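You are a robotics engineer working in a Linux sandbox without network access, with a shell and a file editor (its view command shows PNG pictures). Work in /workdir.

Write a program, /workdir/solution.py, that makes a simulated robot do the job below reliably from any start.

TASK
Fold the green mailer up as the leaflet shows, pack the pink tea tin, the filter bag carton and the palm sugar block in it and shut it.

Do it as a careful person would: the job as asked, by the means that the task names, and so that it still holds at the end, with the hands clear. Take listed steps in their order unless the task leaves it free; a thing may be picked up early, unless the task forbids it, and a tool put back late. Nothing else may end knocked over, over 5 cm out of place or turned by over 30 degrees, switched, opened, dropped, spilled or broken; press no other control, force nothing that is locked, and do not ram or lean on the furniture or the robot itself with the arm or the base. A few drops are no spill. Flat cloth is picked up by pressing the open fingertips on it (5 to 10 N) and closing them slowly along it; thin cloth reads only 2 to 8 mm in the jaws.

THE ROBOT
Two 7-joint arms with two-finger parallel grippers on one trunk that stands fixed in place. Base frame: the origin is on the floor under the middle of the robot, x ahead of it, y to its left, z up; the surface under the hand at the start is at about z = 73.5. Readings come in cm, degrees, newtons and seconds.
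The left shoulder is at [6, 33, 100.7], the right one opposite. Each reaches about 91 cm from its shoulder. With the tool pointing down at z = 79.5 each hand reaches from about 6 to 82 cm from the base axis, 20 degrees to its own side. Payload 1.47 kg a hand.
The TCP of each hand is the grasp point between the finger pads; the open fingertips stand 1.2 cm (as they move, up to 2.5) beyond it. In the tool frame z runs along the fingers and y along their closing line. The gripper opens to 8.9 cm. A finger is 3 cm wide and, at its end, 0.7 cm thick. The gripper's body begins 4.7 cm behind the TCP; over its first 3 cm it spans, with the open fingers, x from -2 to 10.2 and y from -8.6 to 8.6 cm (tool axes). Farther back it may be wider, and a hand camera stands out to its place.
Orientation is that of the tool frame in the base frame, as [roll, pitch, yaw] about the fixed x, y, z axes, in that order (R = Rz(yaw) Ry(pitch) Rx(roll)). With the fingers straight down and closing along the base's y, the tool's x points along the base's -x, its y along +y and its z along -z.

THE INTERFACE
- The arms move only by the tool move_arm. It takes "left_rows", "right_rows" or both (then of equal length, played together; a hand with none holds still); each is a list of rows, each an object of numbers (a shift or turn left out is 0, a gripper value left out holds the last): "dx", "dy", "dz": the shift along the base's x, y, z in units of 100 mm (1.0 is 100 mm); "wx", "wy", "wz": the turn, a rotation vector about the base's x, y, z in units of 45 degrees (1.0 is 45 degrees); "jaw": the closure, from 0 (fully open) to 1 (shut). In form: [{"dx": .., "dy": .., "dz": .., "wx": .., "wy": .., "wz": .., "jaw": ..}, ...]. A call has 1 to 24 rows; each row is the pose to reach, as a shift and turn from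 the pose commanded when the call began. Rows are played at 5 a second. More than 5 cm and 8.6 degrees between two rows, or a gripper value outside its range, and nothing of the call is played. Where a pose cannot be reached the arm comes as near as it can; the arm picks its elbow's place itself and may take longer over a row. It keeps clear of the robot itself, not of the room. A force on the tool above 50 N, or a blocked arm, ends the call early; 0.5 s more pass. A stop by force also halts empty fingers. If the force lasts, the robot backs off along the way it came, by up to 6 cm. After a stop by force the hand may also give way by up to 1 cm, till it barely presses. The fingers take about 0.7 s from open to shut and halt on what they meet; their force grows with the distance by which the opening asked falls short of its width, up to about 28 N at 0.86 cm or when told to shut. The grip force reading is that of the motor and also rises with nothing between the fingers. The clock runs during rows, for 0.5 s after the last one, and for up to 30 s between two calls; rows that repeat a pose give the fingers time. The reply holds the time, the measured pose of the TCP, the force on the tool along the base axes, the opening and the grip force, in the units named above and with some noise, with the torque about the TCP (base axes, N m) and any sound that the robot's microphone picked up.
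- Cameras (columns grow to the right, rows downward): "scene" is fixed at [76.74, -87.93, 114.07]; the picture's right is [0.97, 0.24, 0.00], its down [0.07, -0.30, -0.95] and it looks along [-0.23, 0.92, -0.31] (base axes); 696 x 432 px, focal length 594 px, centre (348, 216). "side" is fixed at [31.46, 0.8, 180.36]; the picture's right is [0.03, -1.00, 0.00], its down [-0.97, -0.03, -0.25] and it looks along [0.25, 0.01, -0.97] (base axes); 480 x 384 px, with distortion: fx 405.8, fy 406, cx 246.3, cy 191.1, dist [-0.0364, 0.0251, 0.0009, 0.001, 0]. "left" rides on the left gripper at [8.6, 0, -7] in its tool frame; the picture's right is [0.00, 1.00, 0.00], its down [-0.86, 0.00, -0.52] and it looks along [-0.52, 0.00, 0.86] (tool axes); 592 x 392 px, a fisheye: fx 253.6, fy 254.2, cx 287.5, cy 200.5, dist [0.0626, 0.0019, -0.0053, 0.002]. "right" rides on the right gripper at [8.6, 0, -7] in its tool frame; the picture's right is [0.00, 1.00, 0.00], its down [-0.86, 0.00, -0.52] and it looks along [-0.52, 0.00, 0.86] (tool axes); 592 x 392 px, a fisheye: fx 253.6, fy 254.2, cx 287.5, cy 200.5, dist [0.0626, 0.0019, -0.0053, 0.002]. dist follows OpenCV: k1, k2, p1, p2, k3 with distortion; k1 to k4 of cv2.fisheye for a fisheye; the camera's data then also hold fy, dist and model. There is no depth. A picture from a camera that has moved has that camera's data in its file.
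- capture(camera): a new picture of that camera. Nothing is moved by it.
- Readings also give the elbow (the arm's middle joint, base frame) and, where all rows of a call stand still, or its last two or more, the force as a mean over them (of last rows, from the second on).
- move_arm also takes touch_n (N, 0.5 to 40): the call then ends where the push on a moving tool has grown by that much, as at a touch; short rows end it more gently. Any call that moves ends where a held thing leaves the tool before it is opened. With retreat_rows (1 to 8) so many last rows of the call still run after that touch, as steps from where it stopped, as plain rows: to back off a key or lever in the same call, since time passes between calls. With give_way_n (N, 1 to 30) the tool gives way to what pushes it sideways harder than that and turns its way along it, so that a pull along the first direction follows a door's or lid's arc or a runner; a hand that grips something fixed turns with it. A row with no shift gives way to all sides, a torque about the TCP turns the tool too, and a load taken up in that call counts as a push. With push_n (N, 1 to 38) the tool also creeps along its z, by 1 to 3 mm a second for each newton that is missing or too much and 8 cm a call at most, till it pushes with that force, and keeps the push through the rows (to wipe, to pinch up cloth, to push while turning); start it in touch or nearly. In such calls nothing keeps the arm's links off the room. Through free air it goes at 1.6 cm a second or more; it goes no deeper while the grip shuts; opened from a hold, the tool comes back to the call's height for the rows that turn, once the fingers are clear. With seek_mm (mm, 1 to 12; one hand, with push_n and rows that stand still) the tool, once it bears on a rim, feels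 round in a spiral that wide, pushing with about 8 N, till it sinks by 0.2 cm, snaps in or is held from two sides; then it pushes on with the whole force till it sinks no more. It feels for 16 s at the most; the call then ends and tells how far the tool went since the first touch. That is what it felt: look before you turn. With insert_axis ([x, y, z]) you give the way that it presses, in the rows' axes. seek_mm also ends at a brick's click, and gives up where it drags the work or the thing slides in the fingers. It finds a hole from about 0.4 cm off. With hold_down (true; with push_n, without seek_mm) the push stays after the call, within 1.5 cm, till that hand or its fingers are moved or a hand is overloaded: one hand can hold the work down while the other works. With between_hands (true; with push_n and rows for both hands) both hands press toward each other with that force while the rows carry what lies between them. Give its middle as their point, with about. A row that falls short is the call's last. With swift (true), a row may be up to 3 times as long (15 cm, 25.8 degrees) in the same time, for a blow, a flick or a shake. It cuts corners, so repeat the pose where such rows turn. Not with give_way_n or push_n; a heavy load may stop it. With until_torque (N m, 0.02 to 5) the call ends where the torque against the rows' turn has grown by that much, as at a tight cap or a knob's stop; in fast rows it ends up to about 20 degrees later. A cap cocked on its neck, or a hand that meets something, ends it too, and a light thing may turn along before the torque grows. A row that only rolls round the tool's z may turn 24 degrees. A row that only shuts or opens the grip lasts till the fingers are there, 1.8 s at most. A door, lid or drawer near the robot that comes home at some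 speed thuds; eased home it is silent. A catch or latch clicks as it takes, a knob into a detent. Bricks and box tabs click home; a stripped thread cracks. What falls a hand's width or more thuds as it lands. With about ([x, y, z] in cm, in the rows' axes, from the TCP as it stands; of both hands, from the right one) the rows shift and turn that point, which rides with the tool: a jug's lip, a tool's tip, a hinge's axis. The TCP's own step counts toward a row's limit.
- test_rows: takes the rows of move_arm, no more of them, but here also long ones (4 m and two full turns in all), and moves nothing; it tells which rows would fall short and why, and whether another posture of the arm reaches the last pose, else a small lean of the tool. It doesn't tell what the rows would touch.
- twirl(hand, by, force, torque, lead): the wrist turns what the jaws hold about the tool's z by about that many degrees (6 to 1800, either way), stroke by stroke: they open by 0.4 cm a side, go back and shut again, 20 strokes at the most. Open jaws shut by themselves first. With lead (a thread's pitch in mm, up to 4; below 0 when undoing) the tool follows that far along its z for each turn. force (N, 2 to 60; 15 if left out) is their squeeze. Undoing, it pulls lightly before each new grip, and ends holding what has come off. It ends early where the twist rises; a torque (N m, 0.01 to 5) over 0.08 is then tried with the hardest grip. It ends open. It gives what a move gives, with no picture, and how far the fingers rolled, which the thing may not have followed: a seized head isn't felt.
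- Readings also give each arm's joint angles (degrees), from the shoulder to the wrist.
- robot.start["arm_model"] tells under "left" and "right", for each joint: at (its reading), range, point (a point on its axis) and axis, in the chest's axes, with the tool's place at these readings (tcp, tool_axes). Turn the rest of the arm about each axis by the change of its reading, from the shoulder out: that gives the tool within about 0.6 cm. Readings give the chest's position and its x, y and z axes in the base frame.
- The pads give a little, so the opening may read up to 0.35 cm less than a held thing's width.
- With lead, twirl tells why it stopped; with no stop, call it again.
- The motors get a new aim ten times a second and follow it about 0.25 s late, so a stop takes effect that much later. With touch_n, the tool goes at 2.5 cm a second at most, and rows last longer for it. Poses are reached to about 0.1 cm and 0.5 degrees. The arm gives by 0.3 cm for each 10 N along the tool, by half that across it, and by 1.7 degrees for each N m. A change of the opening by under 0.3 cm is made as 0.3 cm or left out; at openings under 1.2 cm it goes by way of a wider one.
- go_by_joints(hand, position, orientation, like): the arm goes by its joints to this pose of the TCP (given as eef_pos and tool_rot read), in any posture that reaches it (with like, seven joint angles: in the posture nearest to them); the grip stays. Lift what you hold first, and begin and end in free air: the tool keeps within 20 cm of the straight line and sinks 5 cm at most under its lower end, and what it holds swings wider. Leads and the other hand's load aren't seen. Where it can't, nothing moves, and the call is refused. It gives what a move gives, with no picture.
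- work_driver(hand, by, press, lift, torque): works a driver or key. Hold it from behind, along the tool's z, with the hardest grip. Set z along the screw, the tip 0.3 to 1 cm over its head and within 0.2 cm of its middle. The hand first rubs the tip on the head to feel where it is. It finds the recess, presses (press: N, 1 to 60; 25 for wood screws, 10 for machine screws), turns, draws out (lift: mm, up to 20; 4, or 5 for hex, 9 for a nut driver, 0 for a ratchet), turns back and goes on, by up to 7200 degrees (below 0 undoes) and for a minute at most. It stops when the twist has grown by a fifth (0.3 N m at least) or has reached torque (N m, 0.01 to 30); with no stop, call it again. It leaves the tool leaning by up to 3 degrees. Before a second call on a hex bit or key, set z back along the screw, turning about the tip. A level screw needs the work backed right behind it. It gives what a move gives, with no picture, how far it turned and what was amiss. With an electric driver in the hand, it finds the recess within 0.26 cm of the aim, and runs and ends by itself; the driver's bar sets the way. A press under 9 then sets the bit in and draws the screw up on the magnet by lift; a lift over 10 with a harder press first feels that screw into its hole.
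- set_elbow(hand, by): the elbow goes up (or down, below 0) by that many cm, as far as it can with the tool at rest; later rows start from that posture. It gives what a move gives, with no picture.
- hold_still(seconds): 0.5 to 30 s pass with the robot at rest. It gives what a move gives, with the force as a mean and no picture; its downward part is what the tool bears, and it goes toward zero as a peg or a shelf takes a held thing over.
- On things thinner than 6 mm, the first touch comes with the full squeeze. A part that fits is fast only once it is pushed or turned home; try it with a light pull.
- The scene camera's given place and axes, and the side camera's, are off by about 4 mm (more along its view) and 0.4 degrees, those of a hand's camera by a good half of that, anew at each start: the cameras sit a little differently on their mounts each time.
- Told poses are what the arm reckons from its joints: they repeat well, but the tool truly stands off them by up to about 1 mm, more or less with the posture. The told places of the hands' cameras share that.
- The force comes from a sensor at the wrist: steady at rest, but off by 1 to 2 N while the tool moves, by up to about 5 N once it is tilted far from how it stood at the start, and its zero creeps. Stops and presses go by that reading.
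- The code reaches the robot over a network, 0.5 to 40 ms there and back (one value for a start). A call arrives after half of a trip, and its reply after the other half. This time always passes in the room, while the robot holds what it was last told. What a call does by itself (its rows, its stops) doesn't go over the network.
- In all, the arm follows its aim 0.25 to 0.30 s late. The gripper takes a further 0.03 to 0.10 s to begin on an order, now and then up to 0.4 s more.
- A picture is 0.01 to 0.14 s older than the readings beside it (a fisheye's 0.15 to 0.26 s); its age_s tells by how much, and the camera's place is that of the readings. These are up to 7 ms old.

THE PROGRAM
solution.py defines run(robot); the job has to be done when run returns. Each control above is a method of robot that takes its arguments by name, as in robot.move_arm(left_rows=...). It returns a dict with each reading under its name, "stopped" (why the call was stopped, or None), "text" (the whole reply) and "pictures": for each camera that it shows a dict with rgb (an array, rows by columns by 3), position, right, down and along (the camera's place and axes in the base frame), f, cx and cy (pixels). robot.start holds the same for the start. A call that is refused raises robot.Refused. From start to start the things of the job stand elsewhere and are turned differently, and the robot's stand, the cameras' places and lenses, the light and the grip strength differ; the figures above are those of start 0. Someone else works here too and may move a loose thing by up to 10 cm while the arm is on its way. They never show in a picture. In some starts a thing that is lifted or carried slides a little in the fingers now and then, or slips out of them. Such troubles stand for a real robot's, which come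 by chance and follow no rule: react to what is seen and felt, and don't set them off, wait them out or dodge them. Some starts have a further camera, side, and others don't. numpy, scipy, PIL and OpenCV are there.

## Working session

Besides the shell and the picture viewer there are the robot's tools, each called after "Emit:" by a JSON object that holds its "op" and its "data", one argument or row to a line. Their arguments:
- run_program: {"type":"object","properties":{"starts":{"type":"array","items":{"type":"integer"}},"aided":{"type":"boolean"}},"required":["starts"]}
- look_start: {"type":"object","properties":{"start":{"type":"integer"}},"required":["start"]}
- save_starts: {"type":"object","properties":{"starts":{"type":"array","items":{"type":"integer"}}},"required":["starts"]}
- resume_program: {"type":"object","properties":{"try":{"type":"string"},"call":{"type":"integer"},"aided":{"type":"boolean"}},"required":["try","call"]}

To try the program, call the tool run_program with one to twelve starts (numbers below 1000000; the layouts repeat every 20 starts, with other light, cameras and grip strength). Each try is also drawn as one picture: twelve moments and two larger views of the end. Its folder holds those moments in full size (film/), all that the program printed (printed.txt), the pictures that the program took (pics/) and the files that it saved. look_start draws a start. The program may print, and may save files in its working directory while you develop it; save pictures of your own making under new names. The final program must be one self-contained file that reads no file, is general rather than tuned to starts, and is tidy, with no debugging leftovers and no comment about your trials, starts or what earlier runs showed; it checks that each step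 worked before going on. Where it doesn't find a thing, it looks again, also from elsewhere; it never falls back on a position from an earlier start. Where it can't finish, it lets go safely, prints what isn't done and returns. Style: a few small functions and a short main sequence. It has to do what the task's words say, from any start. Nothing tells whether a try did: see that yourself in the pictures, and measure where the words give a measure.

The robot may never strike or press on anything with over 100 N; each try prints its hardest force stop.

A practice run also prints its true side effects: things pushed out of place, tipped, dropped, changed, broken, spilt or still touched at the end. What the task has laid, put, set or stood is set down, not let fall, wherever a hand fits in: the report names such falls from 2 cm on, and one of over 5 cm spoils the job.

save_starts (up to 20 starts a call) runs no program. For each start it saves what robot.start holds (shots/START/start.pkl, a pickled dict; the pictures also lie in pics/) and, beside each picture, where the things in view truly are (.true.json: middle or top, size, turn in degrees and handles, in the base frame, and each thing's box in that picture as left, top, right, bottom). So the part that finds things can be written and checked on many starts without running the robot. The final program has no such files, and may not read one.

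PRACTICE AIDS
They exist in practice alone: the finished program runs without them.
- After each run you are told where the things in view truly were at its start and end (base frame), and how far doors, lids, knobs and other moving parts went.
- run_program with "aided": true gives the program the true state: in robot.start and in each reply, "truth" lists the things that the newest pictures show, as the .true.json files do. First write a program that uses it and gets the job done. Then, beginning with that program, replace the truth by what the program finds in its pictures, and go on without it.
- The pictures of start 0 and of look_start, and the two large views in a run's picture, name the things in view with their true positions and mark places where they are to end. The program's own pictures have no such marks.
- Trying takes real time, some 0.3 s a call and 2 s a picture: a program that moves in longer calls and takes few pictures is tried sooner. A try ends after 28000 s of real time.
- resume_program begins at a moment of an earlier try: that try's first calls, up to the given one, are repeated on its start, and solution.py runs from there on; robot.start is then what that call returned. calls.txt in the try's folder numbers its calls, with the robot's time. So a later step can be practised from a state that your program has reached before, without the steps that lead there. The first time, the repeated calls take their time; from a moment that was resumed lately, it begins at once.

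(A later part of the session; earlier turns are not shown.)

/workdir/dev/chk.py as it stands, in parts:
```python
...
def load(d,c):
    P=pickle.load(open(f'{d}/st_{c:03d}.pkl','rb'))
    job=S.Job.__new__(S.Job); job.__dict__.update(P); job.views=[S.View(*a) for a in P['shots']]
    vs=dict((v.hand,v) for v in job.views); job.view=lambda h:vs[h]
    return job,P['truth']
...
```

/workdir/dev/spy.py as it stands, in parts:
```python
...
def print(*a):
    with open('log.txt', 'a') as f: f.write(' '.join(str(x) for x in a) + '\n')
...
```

```bash
cd /workdir; cat src/b_see.py; cat src/d_cage.py
```

```text
# ---------------------------------------------------------------- seeing

def table_colour(picture):
    """The colour in which a camera shows the grey table."""
    rgb = cv2.GaussianBlur(picture['rgb'].astype(np.float32), (0, 0), 0.8) + 4
    tint = np.log(rgb[..., 1:2] / rgb[..., ::2])
    dull = (np.abs(tint - 0.05).max(-1) < 0.2) & (rgb[..., 1] > 50)
    return np.median(rgb[dull & (np.abs(tint - np.median(tint[dull], 0)).max(-1) < 0.06)], 0)


class View:
    """A hand camera's picture, as maps of how well each pixel fits a colour."""

    def __init__(self, hand, picture, table, fingers):
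        self.hand = hand
        self.eye = np.array(picture['position'], float)
        self.axes = np.array([picture['right'], picture['down'], picture['along']], float)
        self.focal, self.centre = np.array([picture['f'], picture['fy']]), np.array([picture['cx'], picture['cy']])
        self.lens = np.r_[picture['dist'][::-1], 1]
        red, green, blue = np.moveaxis((cv2.GaussianBlur(picture['rgb'].astype(np.float32), (0, 0), 0.8) + 4) / table, -1, 0)
        over_red, over_blue = np.log(green / red), np.log(green / blue)
        rows, columns = (np.indices(red.shape) - self.centre[::-1, None, None]) / self.focal[0]
        hidden = (rows > 0.6) | (np.hypot(rows, columns) > 1.12)
        hidden |= filled([cv2.convexHull(self.pixels(finger, np.zeros(6)).astype(np.float32)) for finger in fingers], red.shape) > 0
        self.green = np.where(hidden, np.nan, np.minimum(over_red / 0.37, over_blue / 0.24).clip(0, 1))
        cut_edge = cv2.morphologyEx((over_blue / 0.24).clip(0, 1) * (green > 0.15), cv2.MORPH_TOPHAT, np.ones((11, 11)))
        self.card = np.maximum(self.green, np.minimum(cut_edge, cv2.dilate(np.nan_to_num(self.green), np.ones((11, 11)))))
        self.card = np.where(hidden, np.nan, cv2.morphologyEx(np.nan_to_num(self.card), cv2.MORPH_CLOSE, np.ones((3, 3))))
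        self.cover = np.nan_to_num(self.green - 0.45)
        tint = np.maximum(np.maximum(over_blue, 0) + np.maximum(-over_red, 0), over_red - 0.2)
        self.white = np.where(hidden, np.nan, (0.5 * np.log(np.minimum(green, blue)) - 2 * tint).clip(-2, 1))
        self.bright = np.where(hidden, np.nan, np.log(green).clip(-2, 2))
        self.pink = np.minimum(-over_red / 0.6, -over_blue / 0.25).clip(0, 1)
        self.wood = np.minimum(-over_red / 0.2, (over_blue + 0.3 * over_red) / 0.15).clip(0, 1)
        self.grey = np.minimum((green - 0.2) / 0.3, (0.25 - np.hypot(over_red, over_blue)) / 0.2).clip(0, 1)

    def pixels(self, points, mount):
        """Where points appear; mount is the shift and turn by which the camera sits off its told place."""
        ray = (points - self.eye) @ self.axes.T - mount[:3]
        ray = ray + np.cross(np.radians(mount[3:]), ray)
        aside = np.hypot(ray[..., 0], ray[..., 1]) + 1e-9
        angle = np.minimum(np.arctan2(aside, ray[..., 2]), 1.5)
        return self.centre + self.focal * ray[..., :2] * (angle * np.polyval(self.lens, angle ** 2) / aside)[..., None]


def sample(image, pixels, outside=0.0):
    return cv2.remap(image, pixels.astype(np.float32), None, cv2.INTER_LINEAR, borderValue=outside)


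def filled(outlines, shape, fine=1):
    """The share of each pixel that lies within any of the outlines."""
    mask = np.zeros(np.multiply(shape, fine), np.uint8)
    for outline in outlines:
        cv2.fillPoly(mask, [np.round(((outline + 0.5) * fine - 0.5) * 16).astype(np.int32)], 255, shift=4)
    return cv2.resize(mask, shape[::-1], interpolation=cv2.INTER_AREA) / np.float32(255)


def plan_grid(centre, reach, cell, z):
    steps = np.arange(-reach, reach + cell / 2, cell)
    return np.dstack([*np.meshgrid(centre[0] + steps, centre[1] + steps), np.full((len(steps),) * 2, z)])


def rough_frame(views, state, reach, yaws):
    """The frame within reach of the given one in which the mailer covers the most green."""
    frame, cell, half, found = state['frame'], 0.5, 50, []
    plans = [sample(view.cover, view.pixels(plan_grid(frame, half + reach, cell, frame[3]), state[view.hand]))
             for view in views]
    for yaw in frame[2] + np.array(yaws):
        score = 0
        for view, plan in zip(views, plans):
            shadows = [view.eye[:2] + (face - view.eye)[:, :2] * (view.eye[2] - frame[3]) / np.maximum(view.eye[2] - face[:, 2:], 1)
                       for face in mailer({**state, 'frame': [*frame[:2], yaw, frame[3]]}, view.eye)]
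            score = score + cv2.matchTemplate(plan, filled([(s - frame[:2] + half) / cell for s in shadows], (201, 201)), cv2.TM_CCORR)
        _, best, _, at = cv2.minMaxLoc(score)
        found.append((best, *(frame[:2] + np.array(at) * cell - reach), yaw, frame[3]))
    return np.array(max(found)[1:])


def coverage(views, state):
    """How well the mailer's silhouette covers the green and spares the rest."""
    return sum((view.cover * filled([view.pixels(face, state[view.hand]) for face in mailer(state, view.eye)], view.cover.shape)).sum()
               for view in views)


def outline_edges(image, outlines, reach):
    """For the visible points of the silhouette: their index, outward normal, weight, and how far out the colour ends (or nan)."""
    pixels, normal = np.vstack(outlines), np.vstack([outward(outline) for outline in outlines])
    spacing = np.linalg.norm(normal, axis=1) + 1e-9
    normal = normal / spacing[:, None]
    across = sample(filled(outlines, image.shape, 4) + 0 * image, pixels[:, None] + normal[:, None] * np.arange(-2.5, 3)[:, None], np.nan)
    drawn = across.sum(1) - 3
    index = np.flatnonzero((across[:, 0] - across[:, -1] > 0.9) & (drawn < 1))
    steps = np.arange(-reach - 2, reach + 2.1, 0.25)
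    profile = sample(image, pixels[:, None] + normal[:, None] * steps[:, None], np.nan)[index]
    drop = np.nan_to_num(np.minimum(profile[:, :-16], profile[:, 4:-12]) - np.maximum(profile[:, 12:-4], profile[:, 16:]))
    slope = np.nan_to_num(profile[:, 5:-11] - profile[:, 11:-5]) * (drop > 0.25) * (1 - 0.3 * np.abs(steps[8:-8]) / reach)
    offset = np.where(slope.max(1) > 0.15, steps[8:-8][slope.argmax(1)] - drawn[index], np.nan)
    return index, normal[index], np.minimum(spacing[index] / 5, 1), offset


def fit(views, colour, shape, state, spread, reaches=(14, 10, 7, 5, 3, 3, 3)):
    """Refines those entries of the state (frame, folds, camera mounts) whose spread is given, so that the shape meets the edges of the colour.

    Returns the new state and the share of the silhouette at which an edge is seen.
    """
    cuts = np.cumsum([np.size(s) for s in spread.values()])

    def changed(x):
        return {**state, **{key: state.get(key, 0) + (part * s).reshape(np.shape(s))
                            for (key, s), part in zip(spread.items(), np.split(x, cuts))}}

    def outlines(view, now):
        faces = shape(now, view.eye)
        return np.split(view.pixels(np.vstack(faces), now[view.hand]), np.cumsum([len(f) for f in faces])[:-1])

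    x, unit = np.zeros(cuts[-1]), np.eye(cuts[-1])
    for reach in reaches:
        matrix, pull, hits, total = unit.copy(), -x, 0, 5
        for view in views:
            drawn = outlines(view, changed(x))
            index, normal, weight, offset = outline_edges(getattr(view, colour), drawn, reach)
            slopes = np.array([((np.vstack(outlines(view, changed(x + 0.01 * e))) - np.vstack(drawn))[index] * normal).sum(1) / 0.01 for e in unit])
            weighted = slopes * np.nan_to_num(0.3 * weight / (1 + (3 * offset / reach) ** 2))
            matrix, pull = matrix + weighted @ slopes.T, pull + weighted @ np.nan_to_num(offset)
            hits, total = hits + weight @ (np.abs(offset) < 2.5), total + weight.sum()
        x = x + np.linalg.solve(matrix, pull)
    return changed(x), hits / total


def blobs(mask, grid, least):
    """The patches of at least that area in a plan, as (area, corners of the convex hull), largest first."""
    contours, _ = cv2.findContours(mask.astype(np.uint8), cv2.RETR_LIST, cv2.CHAIN_APPROX_SIMPLE)
    hulls = [grid[hull[:, 0, 1], hull[:, 0, 0], :2].astype(np.float32) for hull in map(cv2.convexHull, contours)]
    return sorted([(cv2.contourArea(hull), hull) for hull in hulls if cv2.contourArea(hull) >= least], key=lambda blob: -blob[0])


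def map_table(views, state):
    """The x of the table's near edge and of the leaflet, the y at which the board ends, the board's middle and a free spot near it."""
    frame = state['frame']
    grid = plan_grid((60, 5), 55, 0.5, frame[3])
    x, y = grid[..., 0], grid[..., 1]
    plans = {name: np.max([cv2.blur(np.nan_to_num(sample(getattr(view, name), view.pixels(grid, state[view.hand]))), (3, 3)) for view in views], 0) > 0.6
             for name in ('grey', 'green', 'wood')}
    bare = ((plans['grey'] | plans['green'] | plans['wood'])[np.abs(y[:, 0] - 10) < 35].mean(0) < 0.6) & (x[0] < frame[0])
    near = x[0, bare].max(initial=15)
    blank = filled([(face[:, :2] - grid[0, 0, :2]) / 0.5 for face in mailer(state, views[0].eye)], x.shape)
    pictures = blobs(plans['green'] & (cv2.dilate(blank, np.ones((9, 9))) == 0) & (x > frame[0]) & (y > -15), grid, 8)
    boards = blobs(plans['wood'] & (x > near) & (np.abs(y) < 45), grid, 80)
    if boards:
        far, board = min([hull[:, 0].min() - 3 for _, hull in pictures], default=110), boards[0][1]
        free = (plans['grey'] | plans['green']) & (filled([(board - grid[0, 0, :2]) / 0.5], x.shape) == 0) & (x > near) & (x < far) & (y < 0) & (y > -49)
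        merit = cv2.distanceTransform(np.uint8(free), cv2.DIST_L2, 5).clip(0, 18) - 0.2 * np.hypot(x - 50, y + 20) - 20 * (x > 65)
        return dict(near=near, far=far, board=board[:, 1].max(), middle=np.array(cv2.minAreaRect(board)[0]), spare=grid[merit == merit.max()][0, :2])


def match_good(view, mounts, good, colour, around, reach):
    """How well a good is matched by one of its colours, within reach of a frame and at that frame's height; and where."""
    (*sides, depth), height, cell, found = good['looks'][colour], good['size'][2], 0.2, []
    pixels = view.pixels(plan_grid(around, reach + 5, cell, around[3] + height), mounts[view.hand])
    plan, pink = np.nan_to_num(sample(getattr(view, colour), pixels)), sample(view.pink, pixels)
    for yaw in range(0, 180, 6):
        outside = (np.abs(turned(plan_grid((0, 0), 5, cell, 0), -yaw)) - np.divide(sides, 2)).max(-1)
        inside, rim, band = (np.float32(zone / zone.sum()) for zone in (outside < 0, np.abs(outside - 0.25) < 0.25, np.abs(outside) < 0.6))
        mean, square = (cv2.matchTemplate(image, (inside + rim) / 2, cv2.TM_CCORR) for image in (plan, plan ** 2))
        score = cv2.matchTemplate(plan, (inside - rim) / 2, cv2.TM_CCORR) / np.sqrt(square - mean ** 2 + 0.01)
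        edged_pink = (6 * cv2.matchTemplate(pink, band, cv2.TM_CCORR) - 1).clip(0, 1)
        _, best, _, at = cv2.minMaxLoc(score - np.abs(edged_pink - ('pink' in good['looks'])) / 2)
        found.append((best, *(around[:2] + np.array(at) * cell - reach), yaw, around[3]))
    outline = dense(np.array([(1, 1), (-1, 1), (-1, -1), (1, -1)]) * sides / 2, 0.3)
    faces = [np.c_[outline, np.full(len(outline), z)] for z in {height, height - depth}]
    now, share = fit([view], colour, lambda now, eye: [placed(face, now['frame']) for face in faces],
                     {**mounts, 'frame': np.array(max(found)[1:])}, {'frame': np.array([1, 1, 10, 0.3])}, reaches=(6, 4, 3, 3))
    return max(found)[0] + share, np.r_[now['frame'][:3], around[3]]


def find_good(view, mounts, good, around, reach, heights=(0, BOARD, BOARD + 2), least=1.42):
    """The frame of a good that lies within reach of a point, at one of the heights over the table, or None."""
    for colour in good['looks']:
        score, frame = max((match_good(view, mounts, good, colour, np.r_[around[:2], 0, TABLE + z], reach) for z in heights), key=lambda match: match[0])
        if score > least:
            return frame
# ---------------------------------------------------------------- lining up the flat blank

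FLAT = np.c_[np.vstack([panel[3] for panel in PANELS.values()]), np.zeros(sum(len(panel[3]) for panel in PANELS.values()))]
MIDDLE = np.array([0, 6.5])
CAGES = [np.array(pair) * [side, 1] for side in (-1, 1) for pair in ([(14.3, 5.9), (-14.3, -5.9)], [(8.2, 22.85), (-14.3, -5.9)])]


def clear_spot(room, middle, yaw, z):
    """The frame of the flat blank with its middle as near the given point as the board and the leaflet allow."""
    spread = turned(FLAT[:, :2] - MIDDLE, yaw)
    x = min(max(middle[0], 19 - spread[:, 0].min()), room['far'] - 1.5 - spread[:, 0].max())
    y = max(middle[1], room['board'] + 2 - spread[:, 1].min())
    return np.r_[[x, y] - turned(MIDDLE, yaw), yaw, z]


def can_cage(arms, corners, frame):
    """Whether the left and the right hand reach these corners without crossing."""
    tips = turned(corners + np.sign(corners) * 1.2, frame[2]) + frame[:2]
    lines = [np.linspace(arms.shoulder[hand], tip, 12) for hand, tip in zip(HANDS, tips)]
    return all(24 < np.linalg.norm(line[-1] - line[0]) < 69 for line in lines) and np.linalg.norm(lines[0][:, None] - lines[1], axis=2).min() > 18


def plan_stroke(arms, room, goal):
    """The corners for the two hands and the frames to push the blank through that bring it nearest to the goal."""
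    frame, plans = arms.frame, []
    start, end = (f[:2] + turned(MIDDLE, f[2]) for f in (frame, goal))
    turn = wrap(goal[2] - frame[2])
    shares = np.linspace(0, 1, int(abs(turn) / 4 + np.linalg.norm(end - start) / 2) + 2)
    for nearer in (0, 3, 6):
        spots = [clear_spot(room, start + (end - start) * k - [nearer * sin(180 * k), 0], frame[2] + turn * k, frame[3]) for k in shares]
        way = [spot for spot in [frame, np.r_[frame[0], spots[0][1:]], *spots] if abs(spot[2] - frame[2]) < 100]
        for corners in CAGES + [pair[::-1] for pair in CAGES]:
            frames = way[:([can_cage(arms, corners, spot) for spot in way] + [False]).index(False)]
            if len(frames) > 3:
                overhang = max(room['near'] + 1 - (turned(corners, f[2])[:, 0].min() + f[0]) for f in frames)
                left_over = abs(wrap(goal[2] - frames[-1][2])) + 2 * np.linalg.norm(goal[:2] - frames[-1][:2])
                plans.append((left_over + max(overhang, 0) + nearer / 10, corners, frames))
    if not plans:
        raise Trouble('the hands cannot reach two corners of the blank')
    return min(plans, key=lambda plan: plan[0])[1:]


def overview(job, shift=0, unsure=()):
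    """Parks the hands high on their own sides of the table, with the cameras looking inward, and finds the mailer."""
    job.rise(*HANDS)
    for hand, y, heading in zip(HANDS, (34, -20), (90, -90)):
        pose = to_frame(np.array([50 + abs(shift), y + shift, 0, heading, 0, 0, 0]), job.frame)
        job.enter(hand, *pose[[0, 1, 3]], z=38)
    job.locate(*HANDS, unsure=unsure, anywhere=True)


def survey(job):
    """Finds the blank, the table's edge, the leaflet and the board."""
    if not job.views:
        overview(job)
    job.room = map_table(job.views, job.state())
    if not job.room:
        raise Trouble('the order board is not seen')


def push_blank(job, corners, frames):
    """Sets a closed gripper into each of two opposite inner corners of the blank and steers it through the frames."""
    snug, loose, midway = {}, {}, frames[len(frames) // 2]
    for hand, corner, aside in zip(HANDS, corners, (55, -55)):
        heading = 90 * round((bearing(turned(corner, midway[2]) + midway[:2] - job.shoulder[hand]) + aside - midway[2]) / 90)
        tip = corner + np.sign(corner) * ((1.75, 0.85) if heading % 180 == 0 else (0.85, 1.75))
        snug[hand], loose[hand] = (np.r_[tip + np.sign(corner) * room, 0.1, heading, 0, 0, 0] for room in (0, 0.8))
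        job.enter(hand, *loose[hand][[0, 1, 3]], z=22)
    job.move({hand: [but(loose[hand], z=10), but(loose[hand], z=3)] for hand in HANDS})
    job.confirm(*HANDS)
    job.move({hand: [but(loose[hand], z=1), loose[hand], loose[hand], snug[hand]] for hand in HANDS}, step=1)
    job.move({hand: [job.within(frame, snug[hand]) for frame in frames[1:]] for hand in HANDS}, step=1.5)
    job.frame = frames[-1]
    job.move({hand: [snug[hand], but((snug[hand] + loose[hand]) / 2, z=1), but(loose[hand], z=3)] for hand in HANDS}, step=1)


def is_at(job, goal):
    return abs(job.frame[0] - goal[0]) < 1.6 and abs(job.frame[1] - goal[1]) < 2.5 and abs(wrap(job.frame[2] - goal[2])) < 6


def wall_place(job):
    """Where the front and back walls are raised: lid to the left, the near flap on the table."""
    return np.array([max(min(52, job.room['far'] - 25), job.room['near'] + 21), max(job.room['board'] + 18, 10), 0, job.frame[3]])


def line_up(job):
    for _ in range(6):
        if is_at(job, wall_place(job)):
            return
        push_blank(job, *plan_stroke(job, job.room, wall_place(job)))
        overview(job)
    raise Trouble('the blank does not line up')


def calibrate(job):
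    """Learns how each camera sits on its hand, from views of the flat blank with the hands turned three ways."""
    line_up(job)
    job.enter('left', -3, 22, 90)
    job.enter('right', -3, -14, -90)
    views, poses = [], {hand: job.aim(hand) for hand in HANDS}
    for turn in (-100, -50, 0, 40):
        job.move({hand: [but(poses[hand], dheading=turn * sign, z=22, gap=OPEN)] * 2 for hand, sign in zip(HANDS, (1, -1))})
        views += [job.view(hand) for hand in HANDS]
    seen, share = fit(views, 'card', mailer, job.state(), {'frame': np.array([1, 1, 3, 0]), **job.play})
    if share < 0.7:
        raise Trouble('the views of the blank do not agree')
    job.frame, job.mounts, job.play = seen['frame'], {hand: seen[hand] for hand in HANDS}, {}
```

```bash
cd /workdir; cat src/f_pack.py; cat src/g_lid.py
```

```text
# ---------------------------------------------------------------- packing

OVER_WALL = 11.5


def in_mailer(job, found):
    """A good's place and yaw in the mailer's frame."""
    return np.r_[turned(found[:2] - job.frame[:2], -job.frame[2]), found[2] - job.frame[2]]


def is_inside(job, found):
    return (np.abs(in_mailer(job, found)[:2]) < [8.5, 5.8]).all()


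def look_in_box(job, good):
    """The place of a good within the walls and how far it is askew, looked for from several places; or None."""
    for u, z in ((2, CARD), (-3, CARD), (2, CARD + 2), (7, CARD)):
        job.rise('right')
        job.enter('right', u, 4, -90, z=27)
        job.locate(*HANDS)
        found = find_good(job.views[1], job.mounts, good, job.frame, 7, heights=(z,))
        if found is not None and is_inside(job, found):
            place = in_mailer(job, found)
            return place[:2], wrap(2 * (place[2] - 90 * good['across'])) / 2


def look_down(job, spot):
    """A view from straight over a spot of the table."""
    job.rise('right')
    job.enter('right', *to_frame(np.r_[spot[0], spot[1] + 8, 0, -90, 0, 0, 0], job.frame)[[0, 1, 3]])
    return job.view('right')


def seek(job, good):
    """The frame of a good outside the mailer, as seen from over the board or the rest of the table; or None."""
    board, box = job.room['middle'], job.frame[:2]
    for spot in (board, job.room['spare'], (board + box) / 2, board + [12, -8], box - [10, 10]):
        found = find_good(look_down(job, spot - [0, 5]), job.mounts, good, spot, 24)
        if found is not None and not is_inside(job, found):
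            return found


def lay_flat(job, good):
    """Looks between the mailer and the board for a good that has landed on an edge, and tips it over."""
    (long, wide, thick), colour = good['size'], list(good['looks'])[-1]
    spots = np.linspace(job.frame[:2] - [0, 14], job.room['middle'] - [0, 8], 5)
    stand_ready(job, aside=12)
    for spot in spots:
        view = look_down(job, spot)
        for size in ((long, thick, wide), (wide, thick, long)):
            found = find_good(view, job.mounts, dict(size=size, looks={colour: size}), spot, 12, heights=(0, BOARD), least=1.2)
            if found is not None:
                frame = grasp_frame(job, found, 1)
                side = np.sign(turned(job.room['spare'] - frame[:2], -frame[2])[0])
                start, end = (job.within(frame, np.array([side * u, 0, size[2] - 1, -90, 0, 0, 0])) for u in (-3.5, 1.5))
                job.enter('right', *start[[0, 1, 3]], z=22)
                job.go('right', but(start, dz=3))
                if job.go('right', start, step=0.5, touch_n=4):
                    job.go('right', end, but(end, dz=3), step=0.5)
                return


def grasp_frame(job, found, across):
    """The good's frame with u along the jaws, the way round that suits the wrist and keeps the camera off the lid."""
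    def cost(frame):
        camera = to_frame(to_base(np.array([0, -10, 0, 0, 0, 0, 0]), frame), job.frame)
        roll = wrap(frame[2] - 90 - bearing(frame[:2] - job.shoulder['right']))
        return 500 * (abs(roll) > 150) + 300 * (np.linalg.norm(camera[:2] - [12, 6]) < 9) - roll
    return min((np.r_[found[:2], found[2] + 90 * across + turn, found[3]] for turn in (0, 180)), key=cost)


def pick(job, name, found, across):
    """Grips a good by its ends (0) or sides (1) and lifts it a little.

    Returns the grip as a pose in the good's frame, or None if there is no room for the fingers.
    """
    good, frame = GOODS[name], grasp_frame(job, found, across)
    width = good['size'][across]
    grip = np.array([0, 0, 0.7, -90, 0, 0, min(width + 2.6, OPEN)])
    job.rise('right')
    job.enter('right', *job.within(frame, but(grip, v=5))[[0, 1, 3]], z=22)
    for pose in (but(grip, v=5, z=13), but(grip, v=0.5, z=5)):
        job.go('right', *[job.reachable('right', job.within(frame, pose))] * 2)
        found = find_good(job.view('right'), job.mounts, good, frame, 4, least=1.1)
        if found is None:
            raise Trouble(f'the {name} has been moved')
        frame = np.r_[found[:2], frame[2] + wrap(2 * (found[2] + 90 * across - frame[2])) / 2, found[3]]
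    job.go('right', job.within(frame, but(grip, z=3)))
    if not job.go('right', job.within(frame, grip), step=1, touch_n=6):
        job.go('right', but(job.aim('right'), dz=0.6))
    if to_frame(job.aims['right'], frame)[2] > 1.7:
        return None
    if abs(job.grip('right') - width) > 0.5:
        raise Trouble(f'the {name} is not gripped well')
    job.carried, grip = job.gap['right'], to_frame(job.aims['right'], frame)
    job.go('right', but(job.aim('right'), dz=1), but(job.aim('right'), z=6), step=2)
    return grip


def holds_good(job):
    return 0 < job.carried < job.reply['right_opening'] + 0.6


def lower(job, pose):
    """Lowers the held good by touch, pressing it level at the end; returns how far above the pose it came to rest."""
    if job.go('right', but(pose, dz=3.4), step=0.5, touch_n=6):
        job.go('right', but(pose, dz=-1.2), step=0.2, touch_n=10)
    return job.at('right')[2] - pose[2]


def release(job):
    job.carried, free = 0, but(job.at('right'), dz=0.1, dgap=0.8)
    job.go('right', free, free, but(free, dz=5))


def lay_aside(job):
    """Sets the held good down on the free spot of the table."""
    spot, here = job.room['spare'], job.aim('right')
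    pose = to_frame(np.r_[spot, TABLE + 0.3, bearing(spot - job.shoulder['right']) - 90, 0, 0, here[6]], job.frame)
    way_out = [but(here, z=OVER_WALL), but(here, z=OVER_WALL, u=22)] if here[0] < 18 else [but(here, z=6)]
    job.go('right', *way_out, but(pose, z=6), step=3)
    lower(job, pose)
    release(job)


def put(job, name, grip):
    """Carries the good over the side wall and sets it down in its place."""
    good = GOODS[name]
    down = but(grip, du=good['slot'][0], dv=good['slot'][1], dz=CARD)
    for path in ([but(job.aim('right'), u=28, v=-3), but(down, u=28, v=-3, z=6), but(down, u=20, v=-3, z=OVER_WALL)],
                 [but(down, v=-1, z=OVER_WALL), but(down, z=8)]):
        job.go('right', *path, step=3)
        job.confirm(*HANDS)
        if not holds_good(job):
            raise Trouble(f'the {name} has slipped from the fingers')
    job.go('right', but(down, z=6.5), step=1)
    if lower(job, down) > 3.3:
        raise Trouble(f'something is in the way of the {name}')
    release(job)


def push(job, good, place, goal):
    """Pushes a good in the mailer to the left with the closed fingers; returns whether there was room for them beside it."""
    start, end = (np.array([u + good['size'][good['across']] / 2 + 0.95, np.clip(place[1], -3.3, 0.5), 1.45, -90, 0, 0, 0]) for u in (place[0] + 1, goal[0]))
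    job.go('right', job.reachable('right', but(start, z=24)), but(start, z=5))
    free = job.go('right', start, step=0.5, touch_n=4)
    if free:
        job.go('right', end, end, but(end, du=0.3, z=2.3), step=0.5)
    job.go('right', but(job.aim('right'), z=9))
    return free


def drag(job, good, place, goal, turn):
    """Presses on top of a good in the mailer and slides it from its place toward a goal, as far as the hand has room."""
    low, high, turn = np.array([-5, -3.3]), np.array([5, 0.5]), np.clip(turn, -40, 40)
    offset = np.clip(0, low - np.minimum(place, goal), high - np.maximum(place, goal))
    first = np.clip(place + offset, low, high)
    last = np.clip(goal + turned(first - place, turn), low, high)
    start = np.r_[first, CARD + good['size'][2], -90 - turn / 2, -1.6 * min(first[0], last[0], 0), 0, 0]
    job.go('right', job.reachable('right', but(start, z=24)), but(start, z=6))
    job.go('right', but(start, dz=-0.6), step=0.3, touch_n=4)
    start = job.aim('right')
    end = but(start, u=last[0], v=last[1], dheading=turn)
    job.go('right', start, start, end, end, step=0.3, turn=3, push_n=6)
    job.go('right', but(job.aim('right'), dz=1), but(job.aim('right'), z=9), step=2)


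def settle(job, good, low, high):
    """Slides a good until it lies square, with its middle between two points; returns whether it is seen in the mailer."""
    for _ in range(4):
        seen = look_in_box(job, good)
        if seen is None:
            return False
        (place, skew), goal = seen, np.clip(seen[0], low, high)
        if np.abs(goal - place).max() + abs(skew) / 20 < 0.4:
            break
        if not (goal[0] + 1.2 < place[0] < 0 and push(job, good, place, goal)):
            drag(job, good, place, goal, -skew)
    return True


def stand_ready(job, aside=0):
    """Slides the mailer to where the right hand reaches into it, or aside of that, and has the left camera watch it."""
    place = side_place(job)
    slide(job, np.r_[place[0], min(place[1], max(65 - place[0], job.room['board'] + 12)) + aside, place[2:]])
    stand_by(job, (-18, -2, 180), (2, 4, -90))
    job.go('left', [-17, -2, 24, 180, -20, 0, OPEN])


def fetch(job, name, found):
    """Picks a good up for packing. One that lies too close to the mailer or to another good is only moved to a free spot."""
    across, close = GOODS[name]['across'], np.linalg.norm(found[:2] - job.frame[:2]) < 20
    if close:
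        stand_ready(job, aside=12)
    grip = pick(job, name, found, across)
    if grip is not None and not close:
        return grip
    if grip is not None or pick(job, name, found, 1 - across) is not None:
        lay_aside(job)
    raise Trouble(f'the {name} lay too close to something')


def pack(job, name):
    """Packs a good, unless it has already fallen into the mailer, and slides it out of the next one's way."""
    good = GOODS[name]
    stand_ready(job)
    found = seek(job, good)
    if found is not None:
        put(job, name, fetch(job, name, found))
    if not settle(job, good, *good['home']):
        lay_flat(job, good)
        raise Trouble(f'the {name} is not seen in the mailer')


def make_room(job):
    """Slides the goods clear of where the lid's wings and tuck come down."""
    stand_ready(job)
    for good in GOODS.values():
        half = np.roll(good['size'][:2], good['across']) / 2
        settle(job, good, [-7.2, -4.7] + half, [7.2, 5.9] - half)


# ---------------------------------------------------------------- shutting

LID_CREASE, TUCK_CREASE, LID_LENGTH = np.array([6.0, 6.45]), np.array([6.0, 17.92]), 11.47


def tipped(pose, angle, about):
    """The pose swung forward about the line along u through the point (v, z)."""
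    return swung(pose, [angle, 0, 0], np.r_[0, about])


def crease_tuck(job):
    """Grips the tuck flap and bends it forward, while the lid leans back to keep the hand upright."""
    take_sides(job, 'right', (14, 3, 0))
    shut_jaws, open_jaws = (np.array([3, 6.15, 20.1, 0, 35, 0, gap]) for gap in (0, 5))

    def bent(pose, lid, tuck):
        return tipped(tipped(pose, tuck, TUCK_CREASE), lid, LID_CREASE)
    job.go('right', but(open_jaws, du=8 * sin(35), dz=8 * cos(35)), open_jaws, shut_jaws, shut_jaws)
    job.go('right', *[bent(shut_jaws, *angles) for angles in np.linspace((0, 0), (-35, 110), 21)[1:]])
    job.wait(4)
    job.go('right', *[bent(shut_jaws, *angles) for angles in np.linspace((-35, 110), (-8, 66), 7)])
    job.go('right', *[bent(pose, -8, 66) for pose in (open_jaws, open_jaws, but(open_jaws, du=9, dz=3))], [20, 3, 24, 10, 30, -10, 0])
    job.folds['lid'] = -7
    check_flaps(job, {'tuck': 61}, held=True)
    let_go(job, 'left')


def fold_wing(job, hand):
    """Sweeps a wing of the lid round, well past square."""
    take_sides(job, hand, (22, 8, 20))

    def at(angle, back=0):
        heading = np.interp(angle, [0, 70, 155], [18, -20, -62])
        pose = [*([8.2, 6] + turned([4, 0.95 + back], -angle)), 12.3, heading, *turned([55, 0], heading), 0]
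        return tipped(pose, job.folds['lid'], LID_CREASE)
    job.work(hand, but(at(0, 2.5), du=5, dz=3), at(0, 2.5), *map(at, range(0, 151, 10)), at(156), at(161))
    job.wait(5)
    job.work(hand, *map(at, (140, 125, 110, 95, 80)), but(at(80), du=5, dz=2))
    job.work(hand, [22, -5, 26, 0, 0, 0, 0])
    check_flaps(job, {f'{hand} wing': 88}, held=True)
    let_go(job, other(hand))


def over_corner(lid, gap=8.8, lean=0, tuck=None):
    """Open jaws astride the corner of lid and tuck: one finger behind the lid, the other on the tuck if its angle is given."""
    rear = LID_CREASE + turned([0.15, LID_LENGTH - 3], lid)
    if tuck:
        chord = rear - LID_CREASE - turned([0, LID_LENGTH], lid) - turned([0.15, 3], lid + tuck)
        gap, lean = np.linalg.norm(chord), bearing(chord)
    tip = rear - turned([gap / 2, 0], lean)
    return tipped([4.5, tip[0], tip[1] + 1.55 * sin(15), 180, -15, 0, gap], lean, tip)


def shut(job):
    """Lowers the lid, curls the tuck in behind the front wall and presses the lid home."""
    stand_by(job, (-12, 2, 180), (16, -3, 0), unsure=['lid'])
    first = min(job.seen['lid'] - 10, 45)
    job.go('right', [13, -1, 13, 0, 25, 0, OPEN])
    job.confirm(*HANDS)
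    job.hold('right', [10.35, 0, 6.2, 0, 25, 0, OPEN], 18)
    job.locate(*HANDS, held=True)
    arc = [over_corner(lid, lean=np.interp(lid, [0, 45], [-10, 0])) for lid in np.linspace(first, 53, 14)]
    job.go('left', but(arc[0], z=25), *arc)
    job.go('left', *[over_corner(53, tuck=tuck) for tuck in (65, 77, 89, 101, 112, 123, 123, 123)])
    if not job.go('left', *[over_corner(lid, tuck=123) for lid in (56, 59, 62, 65, 68)], touch_n=8):
        raise Trouble('the tuck does not go in')
    job.go('left', over_corner(68, 6, 15), over_corner(72, 7))
    job.go('left', *[over_corner(lid, 7) for lid in (75, 78, 81, 84, 86, 88, 90, 91, 92)])
    job.wait(5)
    job.go('left', but(job.aim('left'), dz=1), but(job.aim('left'), dz=8), step=1)
    job.unhold('right')
    job.folds.update(lid=91, tuck=88)
    stand_by(job, (-14, -3, 180), (14, -3, 0), unsure=['lid'])
    job.go('left', *[[-15, -3, 16, 180, -40, 0, OPEN]] * 2)
    job.locate('left', unsure=['lid'], held=True)
    job.rise('left')
    if job.seen['lid'] < 87:
        raise Trouble('the lid is not shut')
```

```bash
cd /workdir; cat dev/spy.py; cat dev/f2.py dev/f3.py dev/t_r112.py dev/sub.py dev/mk2.sh dev/lgn.sh dev/pre_roll.py; ls runs | tail -30
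```

```text
# ---- development overlay
import builtins, traceback, pickle
def print(*a):
    with open('log.txt', 'a') as f: f.write(' '.join(str(x) for x in a) + '\n')
TRUE = {}; FRESH = set(); COUNT = [0]
NAMES = {'front': 'front wall', 'back': 'back wall', 'lid': 'lid', 'tuck': 'tuck flap'}
for _h in HANDS:
    for _a, _b in (('front ear', 'front ear'), ('back ear', 'back ear'), ('wing', 'lid wing'), ('outer', 'outer wall'), ('top', 'wall top'), ('inner', 'inner wall')): NAMES[f'{_h} {_a}'] = f'{_h} {_b}'
def _ab(k): return k if ' ' not in k else ''.join(w[0] for w in k.split()).upper()
_vinit = View.__init__
def _vi(s, *a): _vinit(s, *a); s.args = a
View.__init__ = _vi
_call = Arms.call
def call(s, name, **kw):
    r = _call(s, name, **kw); COUNT[0] += 1
    for t in r.get('truth') or []:
        TRUE[t['name'].replace('green mailer ', '')] = t; FRESH.add(t['name'].replace('green mailer ', ''))
    for l in r['text'].split('\n'):
        if not l.startswith(('left_', 'right_', 'time', 'chest', 'taken', 'stops so far')) and 'joints allow' not in l and 'as much as was asked' not in l and 'touch' not in l and 'out of reach' not in l and 'passed its limit' not in l and ('left the tool' not in l or s.carried):
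            print('   !', COUNT[0], name, l[:170])
    for h in HANDS:
        if np.linalg.norm(r[h + '_force']) > 38: print(f"   f {COUNT[0]} {h[0]} [{_f(s.at(h)[:3])}] F[{_f(s.force(h), 0)}] M[{_f(r[h + '_moment'], 1)}] o{r[h + '_opening']}")
    return r
Arms.call = call
def _f(v, n=2): return ','.join(f'{x:.{n}f}' for x in v)
def versus(s):
    m = TRUE.get('green mailer'); o = ''
    if m and 'green mailer' in FRESH: o = f"err[{_f(turned(s.frame[:2] - m['centre'][:2], -s.frame[2]))} {wrap(s.frame[2] - m['yaw']):.1f}]" + (f" tilt{m['tilt']}" if m['tilt'] else '')
    for k, n in NAMES.items():
        t = TRUE[n]['now'] if n in FRESH else None; e = s.seen.get(k, 0)
        if k in getattr(s, 'tell', ()) or (t is not None and abs(t - e) > 5): o += f" {_ab(k)}={e:.0f}/{t}"
    return o
_locate = Job.locate
def locate(s, *hands, **kw):
    FRESH.clear(); s.tell = kw.get('unsure', ()); who = traceback.extract_stack()[-2].name
    try: return _locate(s, *hands, **kw)
    finally:
        print(f"#{COUNT[0]} {s.reply['time']:.0f}s {who} [{_f(s.frame[:3], 1)}] q{s.share:.2f} {versus(s)}")
        save(s)
def save(s):
    pickle.dump({**{k: v for k, v in s.__dict__.items() if k not in ('robot', 'views') and not callable(v)}, 'shots': [v.args for v in s.views], 'reply': {k: v for k, v in s.reply.items() if k != 'pictures'}, 'truth': TRUE}, open(f'st_{COUNT[0]:03d}.pkl', 'wb'))
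Job.locate = locate
def show(s, tag, hands=HANDS):
    print(f"#{COUNT[0]} {s.reply['time']:.0f}s {tag}", *[f"{h[0].upper()}[{_f(s.at(h)[:3])}] F[{_f(s.force(h), 1)}]" for h in hands])
_init = Trouble.__init__
def _tinit(s, *a):
    _init(s, *a); print('   TROUBLE', COUNT[0], a[0].replace('a move fell short: ', '').replace('approached as far as the arm can', '')[:95], '<', *[f'{f.name}:{f.lineno}' for f in traceback.extract_stack()[-5:-1][::-1] if f.name not in ('move', 'go', 'work', 'locate', 'attempt', 'run')])
Trouble.__init__ = _tinit
_find_good, _match_good, SCORES = find_good, match_good, []
def match_good(*a):
    r = _match_good(*a); SCORES.append(r[0]); return r
def find_good(view, state, good, around, reach, **kw):
    SCORES.clear(); f = _find_good(view, state, good, around, reach, **kw); k = len(kw.get('heights', (0, 0, 0))); q = _f([max(SCORES[i:i + k]) for i in range(0, len(SCORES), k)]); n = [k for k in GOODS if sorted(GOODS[k]['size']) == sorted(good['size'])][0]; t = TRUE.get(n)
    print(f'#{COUNT[0]} good', n[:6], q, 'none' if f is None else _f(np.r_[f[:2] - t['centre'][:2], wrap(2 * (f[2] - t['yaw'])) / 2, f[3] - t['foot_top_z'][0]], 1) if t else 'seen', t and (t['centre'], t['tilt']))
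    return f
def resumed(robot, run, call, count=None):
    import glob
    S = pickle.load(open(glob.glob(f'/workdir/runs/{run}/st_{call:03d}.pkl')[0], 'rb')); TRUE.update(S.pop('truth')); S.pop('shots', 0); COUNT[0] = count or call
    robot.start = {**S.get('reply', {}), 'chest position': [0, 0, 100.7], **robot.start}
    job = Job(robot); job.__dict__.update(S); job.share = 0
    if count:
        job.reply = robot.start; job.gap = {h: job.reply[h + '_opening'] for h in HANDS}; job.sync(*HANDS)
    return job
def folds(job, tag, *names):
    FRESH.clear()
    for c in ('scene', 'left'): job.call('capture', camera=c)
    print('  ', tag, *[f"{_ab(k)}={TRUE[NAMES[k]]['now']}" for k in names if NAMES[k] in FRESH])
def guarded(job, work):
    try: work()
    except Trouble:
        for c in ('scene', 'left', 'right'): job.robot.capture(camera=c)
        show(job, 'stop')
    except Exception: print(traceback.format_exc()[-600:])
def traced(job, *names, hands=HANDS):
    _move = Arms.move
    def move(s, *a, **k):
        r = _move(s, *a, **k)
        keep = s.reply['text']; FRESH.clear()
        for c in ('scene', 'left', 'right'): s.call('capture', camera=c)
        s.reply['text'] = keep
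        print(f"#{COUNT[0]} {s.reply['time']:.0f}s L{traceback.extract_stack()[-3].lineno}", *[f"{h[0].upper()}[{_f(s.at(h)[:3])}] F[{_f(s.force(h), 0)}] o{s.reply[h + '_opening']:.1f}" for h in hands], *[f"{_ab(k)}={TRUE[NAMES[k]]['now']}" for k in names if NAMES[k] in FRESH])
        return r
    Arms.move = move
def goods_line(stale=False):
    m = TRUE['green mailer']
    return ' '.join(f"{n[:2]}[{_f(turned(np.subtract(TRUE[n]['centre'][:2], m['centre'][:2]), -m['yaw']), 1)} {wrap(2 * (TRUE[n]['yaw'] - m['yaw'] - 90 * GOODS[n]['across'])) / 2:.0f} z{TRUE[n]['foot_top_z'][0] - 73.5:.1f}-{TRUE[n]['foot_top_z'][1] - 73.5:.1f}]" for n in GOODS if (n in FRESH or stale and n in TRUE) and abs(TRUE[n]['centre'][1] - m['centre'][1]) < 20) + f" box{m['centre'][:2]},{m['yaw']}"
def traced_goods(job):
    _move = Arms.move
    def move(s, *a, **k):
        r = _move(s, *a, **k)
        keep = s.reply['text']; FRESH.clear()
        for c in ('left', 'right'): s.call('capture', camera=c)
        s.reply['text'] = keep
        print(f"#{COUNT[0]} {s.reply['time']:.0f}s {traceback.extract_stack()[-3].name}", f"R[{_f(s.at('right')[:3])}] F[{_f(s.force('right'), 0)}] o{s.reply['right_opening']:.1f}", goods_line())
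        return r
    Arms.move = move
_attempt = attempt
def attempt(job, step, *d):
    job.share = getattr(job, 'share', 0)
    try: r = _attempt(job, step, *d)
    except Exception: print('CRASH', traceback.format_exc()[-900:]); return False
    if step is survey: print('room', {k: np.round(v, 1).tolist() for k, v in job.room.items()})
    if step is calibrate: print('cal', round(job.share, 2), versus(job))
    if step is fold_wing and d[0] == 'left': folds(job, 'wings', 'tuck', 'lid', 'left wing', 'right wing')
    if step in (pack, make_room) and r: print('  goods', goods_line(True))
    if step is shut or not r: folds(job, 'END', *NAMES)
    job.views = job.views if COUNT[0] else []
    save(job); print(f"step {step.__name__} {' '.join(d)} {r} #{COUNT[0]}")
    return r
_back_off = back_off
def back_off(job):
    for c in ('scene', 'left', 'right'): job.call('capture', camera=c)
    show(job, 'stop'); _back_off(job)
_drag, _push = drag, push
def drag(job, good, place, goal, turn):
    print('   drag', _f(place, 1), '>', _f(goal, 1), round(turn), '|', goods_line(True)); _drag(job, good, place, goal, turn)
def push(job, good, place, goal):
    print('   push', _f(place, 1), '>', _f(goal, 1), '|', goods_line(True)); return _push(job, good, place, goal)
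_fit = fit
LASTSHARE = [0]
def fit(views, colour, *a, **k):
    r = _fit(views, colour, *a, **k)
    if colour == 'card': LASTSHARE[0] = r[1]
    return r
Job.share = property(lambda s: LASTSHARE[0], lambda s, v: None)
def run(robot):
    job = resumed(robot, '094_start114', 201)
    job.folds.update({'left front ear': 85, 'left back ear': 85})
    traced(job, 'front', 'back', 'left front ear', 'left back ear', 'left outer', 'left top', 'left inner')
    guarded(job, lambda: (roll_side(job, 'left'), latch_side(job, 'left')))
def sub(f,a,b):
    f='/workdir/'+f; s=open(f).read(); assert s.count(a)==1,(f,a,s.count(a)); open(f,'w').write(s.replace(a,b))
def between(f,a,b,new):
    f='/workdir/'+f; s=open(f).read(); i=s.index(a); j=s.index(b,i+1) if b else len(s); open(f,'w').write(s[:i]+new+s[j:])
A,B,C,D,E,F,G,H=['src/'+n+'.py' for n in 'a_geom b_see c_arms d_cage e_walls f_pack g_lid h_main'.split()]
#!/bin/bash
cd /workdir; cat src/[a-z]_*.py "$@" > solution.py; python3 -m py_compile solution.py; date +%T
#!/bin/bash
cd /workdir; date +%T; for d in $(ls -d runs/* | sort -V | tail -${1:-1}); do echo "== $d"; cat $d/log.txt 2>/dev/null | grep -E "${2:-.}" | cut -c1-${3:-200}; done
import sys,re,pickle
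for d in sys.argv[1:]:
    L=open(d+'/log.txt').read(); o=d[-7:]
    for c,t in re.findall(r'#(\d+) (\d+)s (?:close_side|check_folds) .*?(?:\n)',L[L.index('step raise_back'):L.index('step close_side left')]):
        T=pickle.load(open(f'{d}/st_{int(c):03d}.pkl','rb'))['truth']
        o+=f" | #{c} {t}s "+' '.join(f"{T[n]['now']}" for n in ('back wall','front wall','left front ear','left back ear'))
    print(o, 'FAIL' if 'did not click' in L else '')
088_start97
088_start98
089_start100
089_start101
089_start102
089_start103
089_start104
089_start105
089_start106
089_start107
089_start108
089_start109
089_start110
089_start111
090_start103
090_start105
091_start103
092_start103
093_start103
094_start112
094_start113
094_start114
094_start115
094_start116
094_start117
094_start118
094_start119
095_start112
096_start112
097_start114
```

```bash
cd /workdir; cat runs/097_start114/log.txt | cut -c1-220; ls runs/097_start114; tail -30 runs/097_start114/calls.txt | cut -c1-260
```

```text
#205 317s L1364 L[-24.93,-0.05,1.34] F[1,-0,-0] o0.0 R[4.49,-5.74,3.84] F[-0,0,1] o0.3 front=90.5 back=82.3 LFE=90.8 LO=0.1 LT=-0.3 LI=0.3
#209 318s L867 L[-21.70,-0.03,1.37] F[-1,-0,-0] o0.0 R[4.59,-5.67,3.81] F[1,0,2] o0.3 front=90.6 back=82.3 LFE=90.8 LBE=93.0 LO=1.6 LT=0.4 LI=0.7
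#213 319s L1364 L[-21.03,-0.02,2.60] F[-1,0,-1] o0.0 R[4.13,-5.66,3.17] F[1,0,0] o0.3 front=89.5 back=82.2 LFE=90.8 LBE=93.0 LO=15.6 LT=9.1 LI=8.2
#217 323s L452 L[-4.83,-0.05,8.34] F[-1,-1,2] o0.0 R[4.09,-5.65,3.15] F[1,1,-0] o0.3 front=89.4 back=81.6 LFE=91.4 LBE=93.0 LO=90.4 LT=68.1 LI=10.7
#221 326s L452 L[-7.93,0.01,7.06] F[1,-1,3] o7.0 R[4.12,-5.66,3.14] F[1,-0,2] o0.3 front=89.5 back=81.6 LFE=90.8 LBE=92.4 LO=85.3 LT=80.8 LI=18.5
#225 329s L452 L[-7.39,0.00,1.87] F[0,0,0] o4.3 R[4.10,-5.69,3.15] F[0,-0,0] o0.3 front=89.6 back=82.4 LFE=90.8 LBE=89.2 LO=88.3 LT=78.2 LI=68.4
#230 340s L452 L[-8.92,0.01,1.99] F[-2,1,0] o0.9 R[4.16,-5.67,3.14] F[2,-0,0] o0.3 front=89.9 back=82.8 LFE=89.6 LBE=89.6 LO=90.0 LT=69.6 LI=110.4
#234 343s L452 L[-8.93,0.07,1.91] F[-1,-1,1] o0.9 R[4.16,-5.69,3.19] F[1,-0,0] o0.3 front=89.3 back=82.9 LFE=89.6 LBE=89.6 LO=90.0 LT=70.8 LI=109.3
#238 346s L452 L[-8.58,-0.03,7.74] F[-0,0,0] o0.0 R[4.16,-5.67,3.16] F[-0,0,0] o0.3 front=89.4 LFE=89.6 LBE=89.5 LO=89.9 LT=70.4 LI=108.6
#242 348s L452 L[-8.50,0.30,7.53] F[-1,-3,6] o0.0 R[4.23,-5.43,3.14] F[1,1,-0] o0.3 front=89.0 back=82.9 LFE=89.7 LBE=89.8 LO=90.1 LT=62.6 LI=64.0
#246 349s L452 L[-9.06,-3.04,9.86] F[-0,-0,-0] o0.0 R[4.19,-5.47,3.14] F[0,1,-0] o0.3 front=89.0 back=82.3 LFE=89.7 LBE=89.8 LO=51.3 LT=42.6 LI=64.0
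   TROUBLE 246 the tabs of the left wall did not click home < latch_side:885 <lambda>:1364 guarded:1325
#246 349s stop L[-9.06,-3.04,9.86] F[-0.1,-0.0,-0.1] R[4.19,-5.47,3.14] F[0.2,0.5,-0.1]
calls.txt
film
film.png
log.txt
pics
printed.txt
solution.py
220 325.7 s capture
221 325.7 s capture
222 329.0 s move_arm
223 329.0 s capture
224 329.0 s capture
225 329.0 s capture
226 337.4 s move_arm
227 340.4 s move_arm
228 340.4 s capture
229 340.4 s capture
230 340.4 s capture
231 343.2 s move_arm
232 343.2 s capture
233 343.3 s capture
234 343.3 s capture
235 345.9 s move_arm
236 345.9 s capture
237 345.9 s capture
238 345.9 s capture
239 347.7 s move_arm
240 347.7 s capture
241 347.7 s capture
242 347.7 s capture
243 348.8 s move_arm
244 348.8 s capture
245 348.8 s capture
246 348.8 s capture
247 348.8 s capture
248 348.8 s capture
249 348.9 s capture
```

```bash
cd /workdir; cat > dev/sag.py <<'E'
import sys,re,pickle,os
for d in sys.argv[1:]:
    L=open(d+'/log.txt').read(); o=d[-7:]
    if 'step raise_front' not in L: continue
    seg=L[L.index('step raise_front'):L.index('step close_side left') if 'step close_side left' in L else None]
    for c,t,w in re.findall(r'#(\d+) (\d+)s (\w+) \[',seg)[4:16]:
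        f=f'{d}/st_{int(c):03d}.pkl'
        if not os.path.exists(f): continue
        T=pickle.load(open(f,'rb'))['truth']
        if T['back wall']['now']>60: o+=f" |{t} {w[:4]} {T['back wall']['now']},{T['lid']['now']:.0f}"
    print(o, 'FAIL' if 'did not click' in L else '')
E
python3 dev/sag.py runs/088_* runs/094_* | cut -c1-250
```

```text
start69 |194 chec 86.6,1 |202 over 86.6,1 |207 conf 86.6,1 |226 stan 77.7,-0 |229 conf 77.7,-0 |231 stea 77.6,-0 |262 clos 85.2,0 
start80 |189 chec 87.9,1 |198 over 87.9,1 |202 conf 87.9,1 |220 stan 83.1,1 |223 conf 83.1,1 |226 stea 82.3,1 |257 clos 85.6,0 
start84 |210 chec 88.1,0 |217 over 88.1,0 |221 conf 88.1,0 |240 stan 84.2,0 |243 conf 84.2,0 |246 stea 83.1,0 |277 clos 85.6,0 
start86 |142 chec 86.6,1 |149 over 86.6,1 |155 conf 86.6,1 |173 stan 76.5,-0 |176 conf 76.5,-0 |179 stea 76.3,-0 |210 clos 84.6,1 
start90 |212 chec 89.2,0 |220 over 89.2,0 |225 conf 89.2,0 |244 stan 85.7,0 |246 conf 85.7,0 |248 stea 85.0,0 |280 clos 87.3,0 
start91 |233 chec 85.7,1 |241 over 85.7,1 |245 conf 85.7,1 |264 stan 76.2,-0 |266 conf 76.2,-0 |268 stea 76.2,-0 |300 clos 83.8,1 
start93 |187 chec 89.0,0 |195 over 89.0,0 |199 conf 89.0,0 |219 stan 83.0,0 |222 conf 83.0,0 |225 stea 82.5,0 |257 clos 88.7,0 
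start94 |122 chec 86.9,1 |129 over 86.9,1 |135 conf 86.9,1 |152 stan 79.1,0 |154 conf 79.1,0 |157 stea 78.8,0 |188 clos 85.1,0 
start95 |234 chec 87.7,0 |241 over 87.7,0 |246 conf 87.7,0 |264 stan 83.2,0 |267 conf 83.2,0 |269 stea 81.9,0 |301 clos 85.5,0 
start96 |136 chec 88.0,0 |143 over 88.0,0 |147 conf 88.0,0 |166 stan 83.4,0 |168 conf 83.4,0 |170 stea 82.4,0 |201 clos 86.3,0 
start97 |230 chec 86.8,1 |238 over 86.8,1 |242 conf 86.8,1 |261 stan 81.3,1 |264 conf 81.3,1 |267 stea 80.6,1 |298 clos 86.7,1 
start98 |167 chec 87.8,0 |174 over 87.8,0 |180 conf 87.8,0 |199 stan 80.8,-0 |201 conf 80.8,-0 |204 stea 80.5,-0 |235 clos 86.2,0 
tart112 |266 chec 87.0,1 |274 over 87.0,1 |280 conf 87.0,1 |299 stan 76.8,-0 |302 conf 76.8,-0 |304 stea 76.8,-0 |306 take 76.7,-0 |342 chec 84.0,-0 |394 over 79.4,-0 |398 stan 79.4,-0 FAIL
tart113 |160 chec 88.4,0 |167 over 88.4,0 |172 conf 88.4,0 |190 stan 84.0,0 |192 conf 84.0,0 |194 stea 83.5,0 |196 take 83.4,0 |230 chec 87.7,0 
tart114 |137 chec 86.8,0 |144 over 86.8,0 |148 conf 86.8,0 |165 stan 82.5,0 |168 conf 82.5,0 |170 stea 81.2,0 |172 take 81.1,0 |206 chec 84.8,1 |214 over 84.7,1 |218 stan 84.7,1 |220 conf 84.7,1 |223 stea 83.2,1 FAIL
tart115 |192 chec 89.1,0 |200 over 89.1,0 |204 conf 89.1,0 |223 stan 79.9,-0 |225 conf 79.9,-0 |228 stea 79.6,-0 |229 take 79.6,-0 |264 chec 85.5,0 |273 over 85.4,0 |278 stan 85.4,0 |280 conf 85.4,0 |283 stea 84.4,0 
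tart116 |142 chec 86.3,1 |149 over 86.3,1 |153 conf 86.3,1 |171 stan 79.4,0 |174 conf 79.4,0 |176 stea 78.4,0 |178 take 78.4,0 |212 chec 83.1,0 |220 over 83.0,0 |225 stan 83.0,0 |228 conf 83.0,0 |230 stea 81.5,0 FAIL
tart117 |195 chec 86.6,1 |202 over 86.6,1 |208 conf 86.6,1 |226 stan 81.6,1 |228 conf 81.6,1 |230 stea 81.0,1 |232 take 80.6,1 |268 chec 85.0,1 
tart118 |167 chec 87.4,0 |174 over 87.4,0 |179 conf 87.4,0 |198 stan 81.8,0 |200 conf 81.8,0 |202 stea 81.1,0 |204 take 80.9,0 |238 chec 84.6,0 
tart119 |198 chec 88.0,0 |205 over 88.0,0 |209 conf 88.0,0 |228 stan 83.4,0 |230 conf 83.4,0 |232 stea 82.2,0 |234 take 82.0,0 |269 chec 85.9,1 
```

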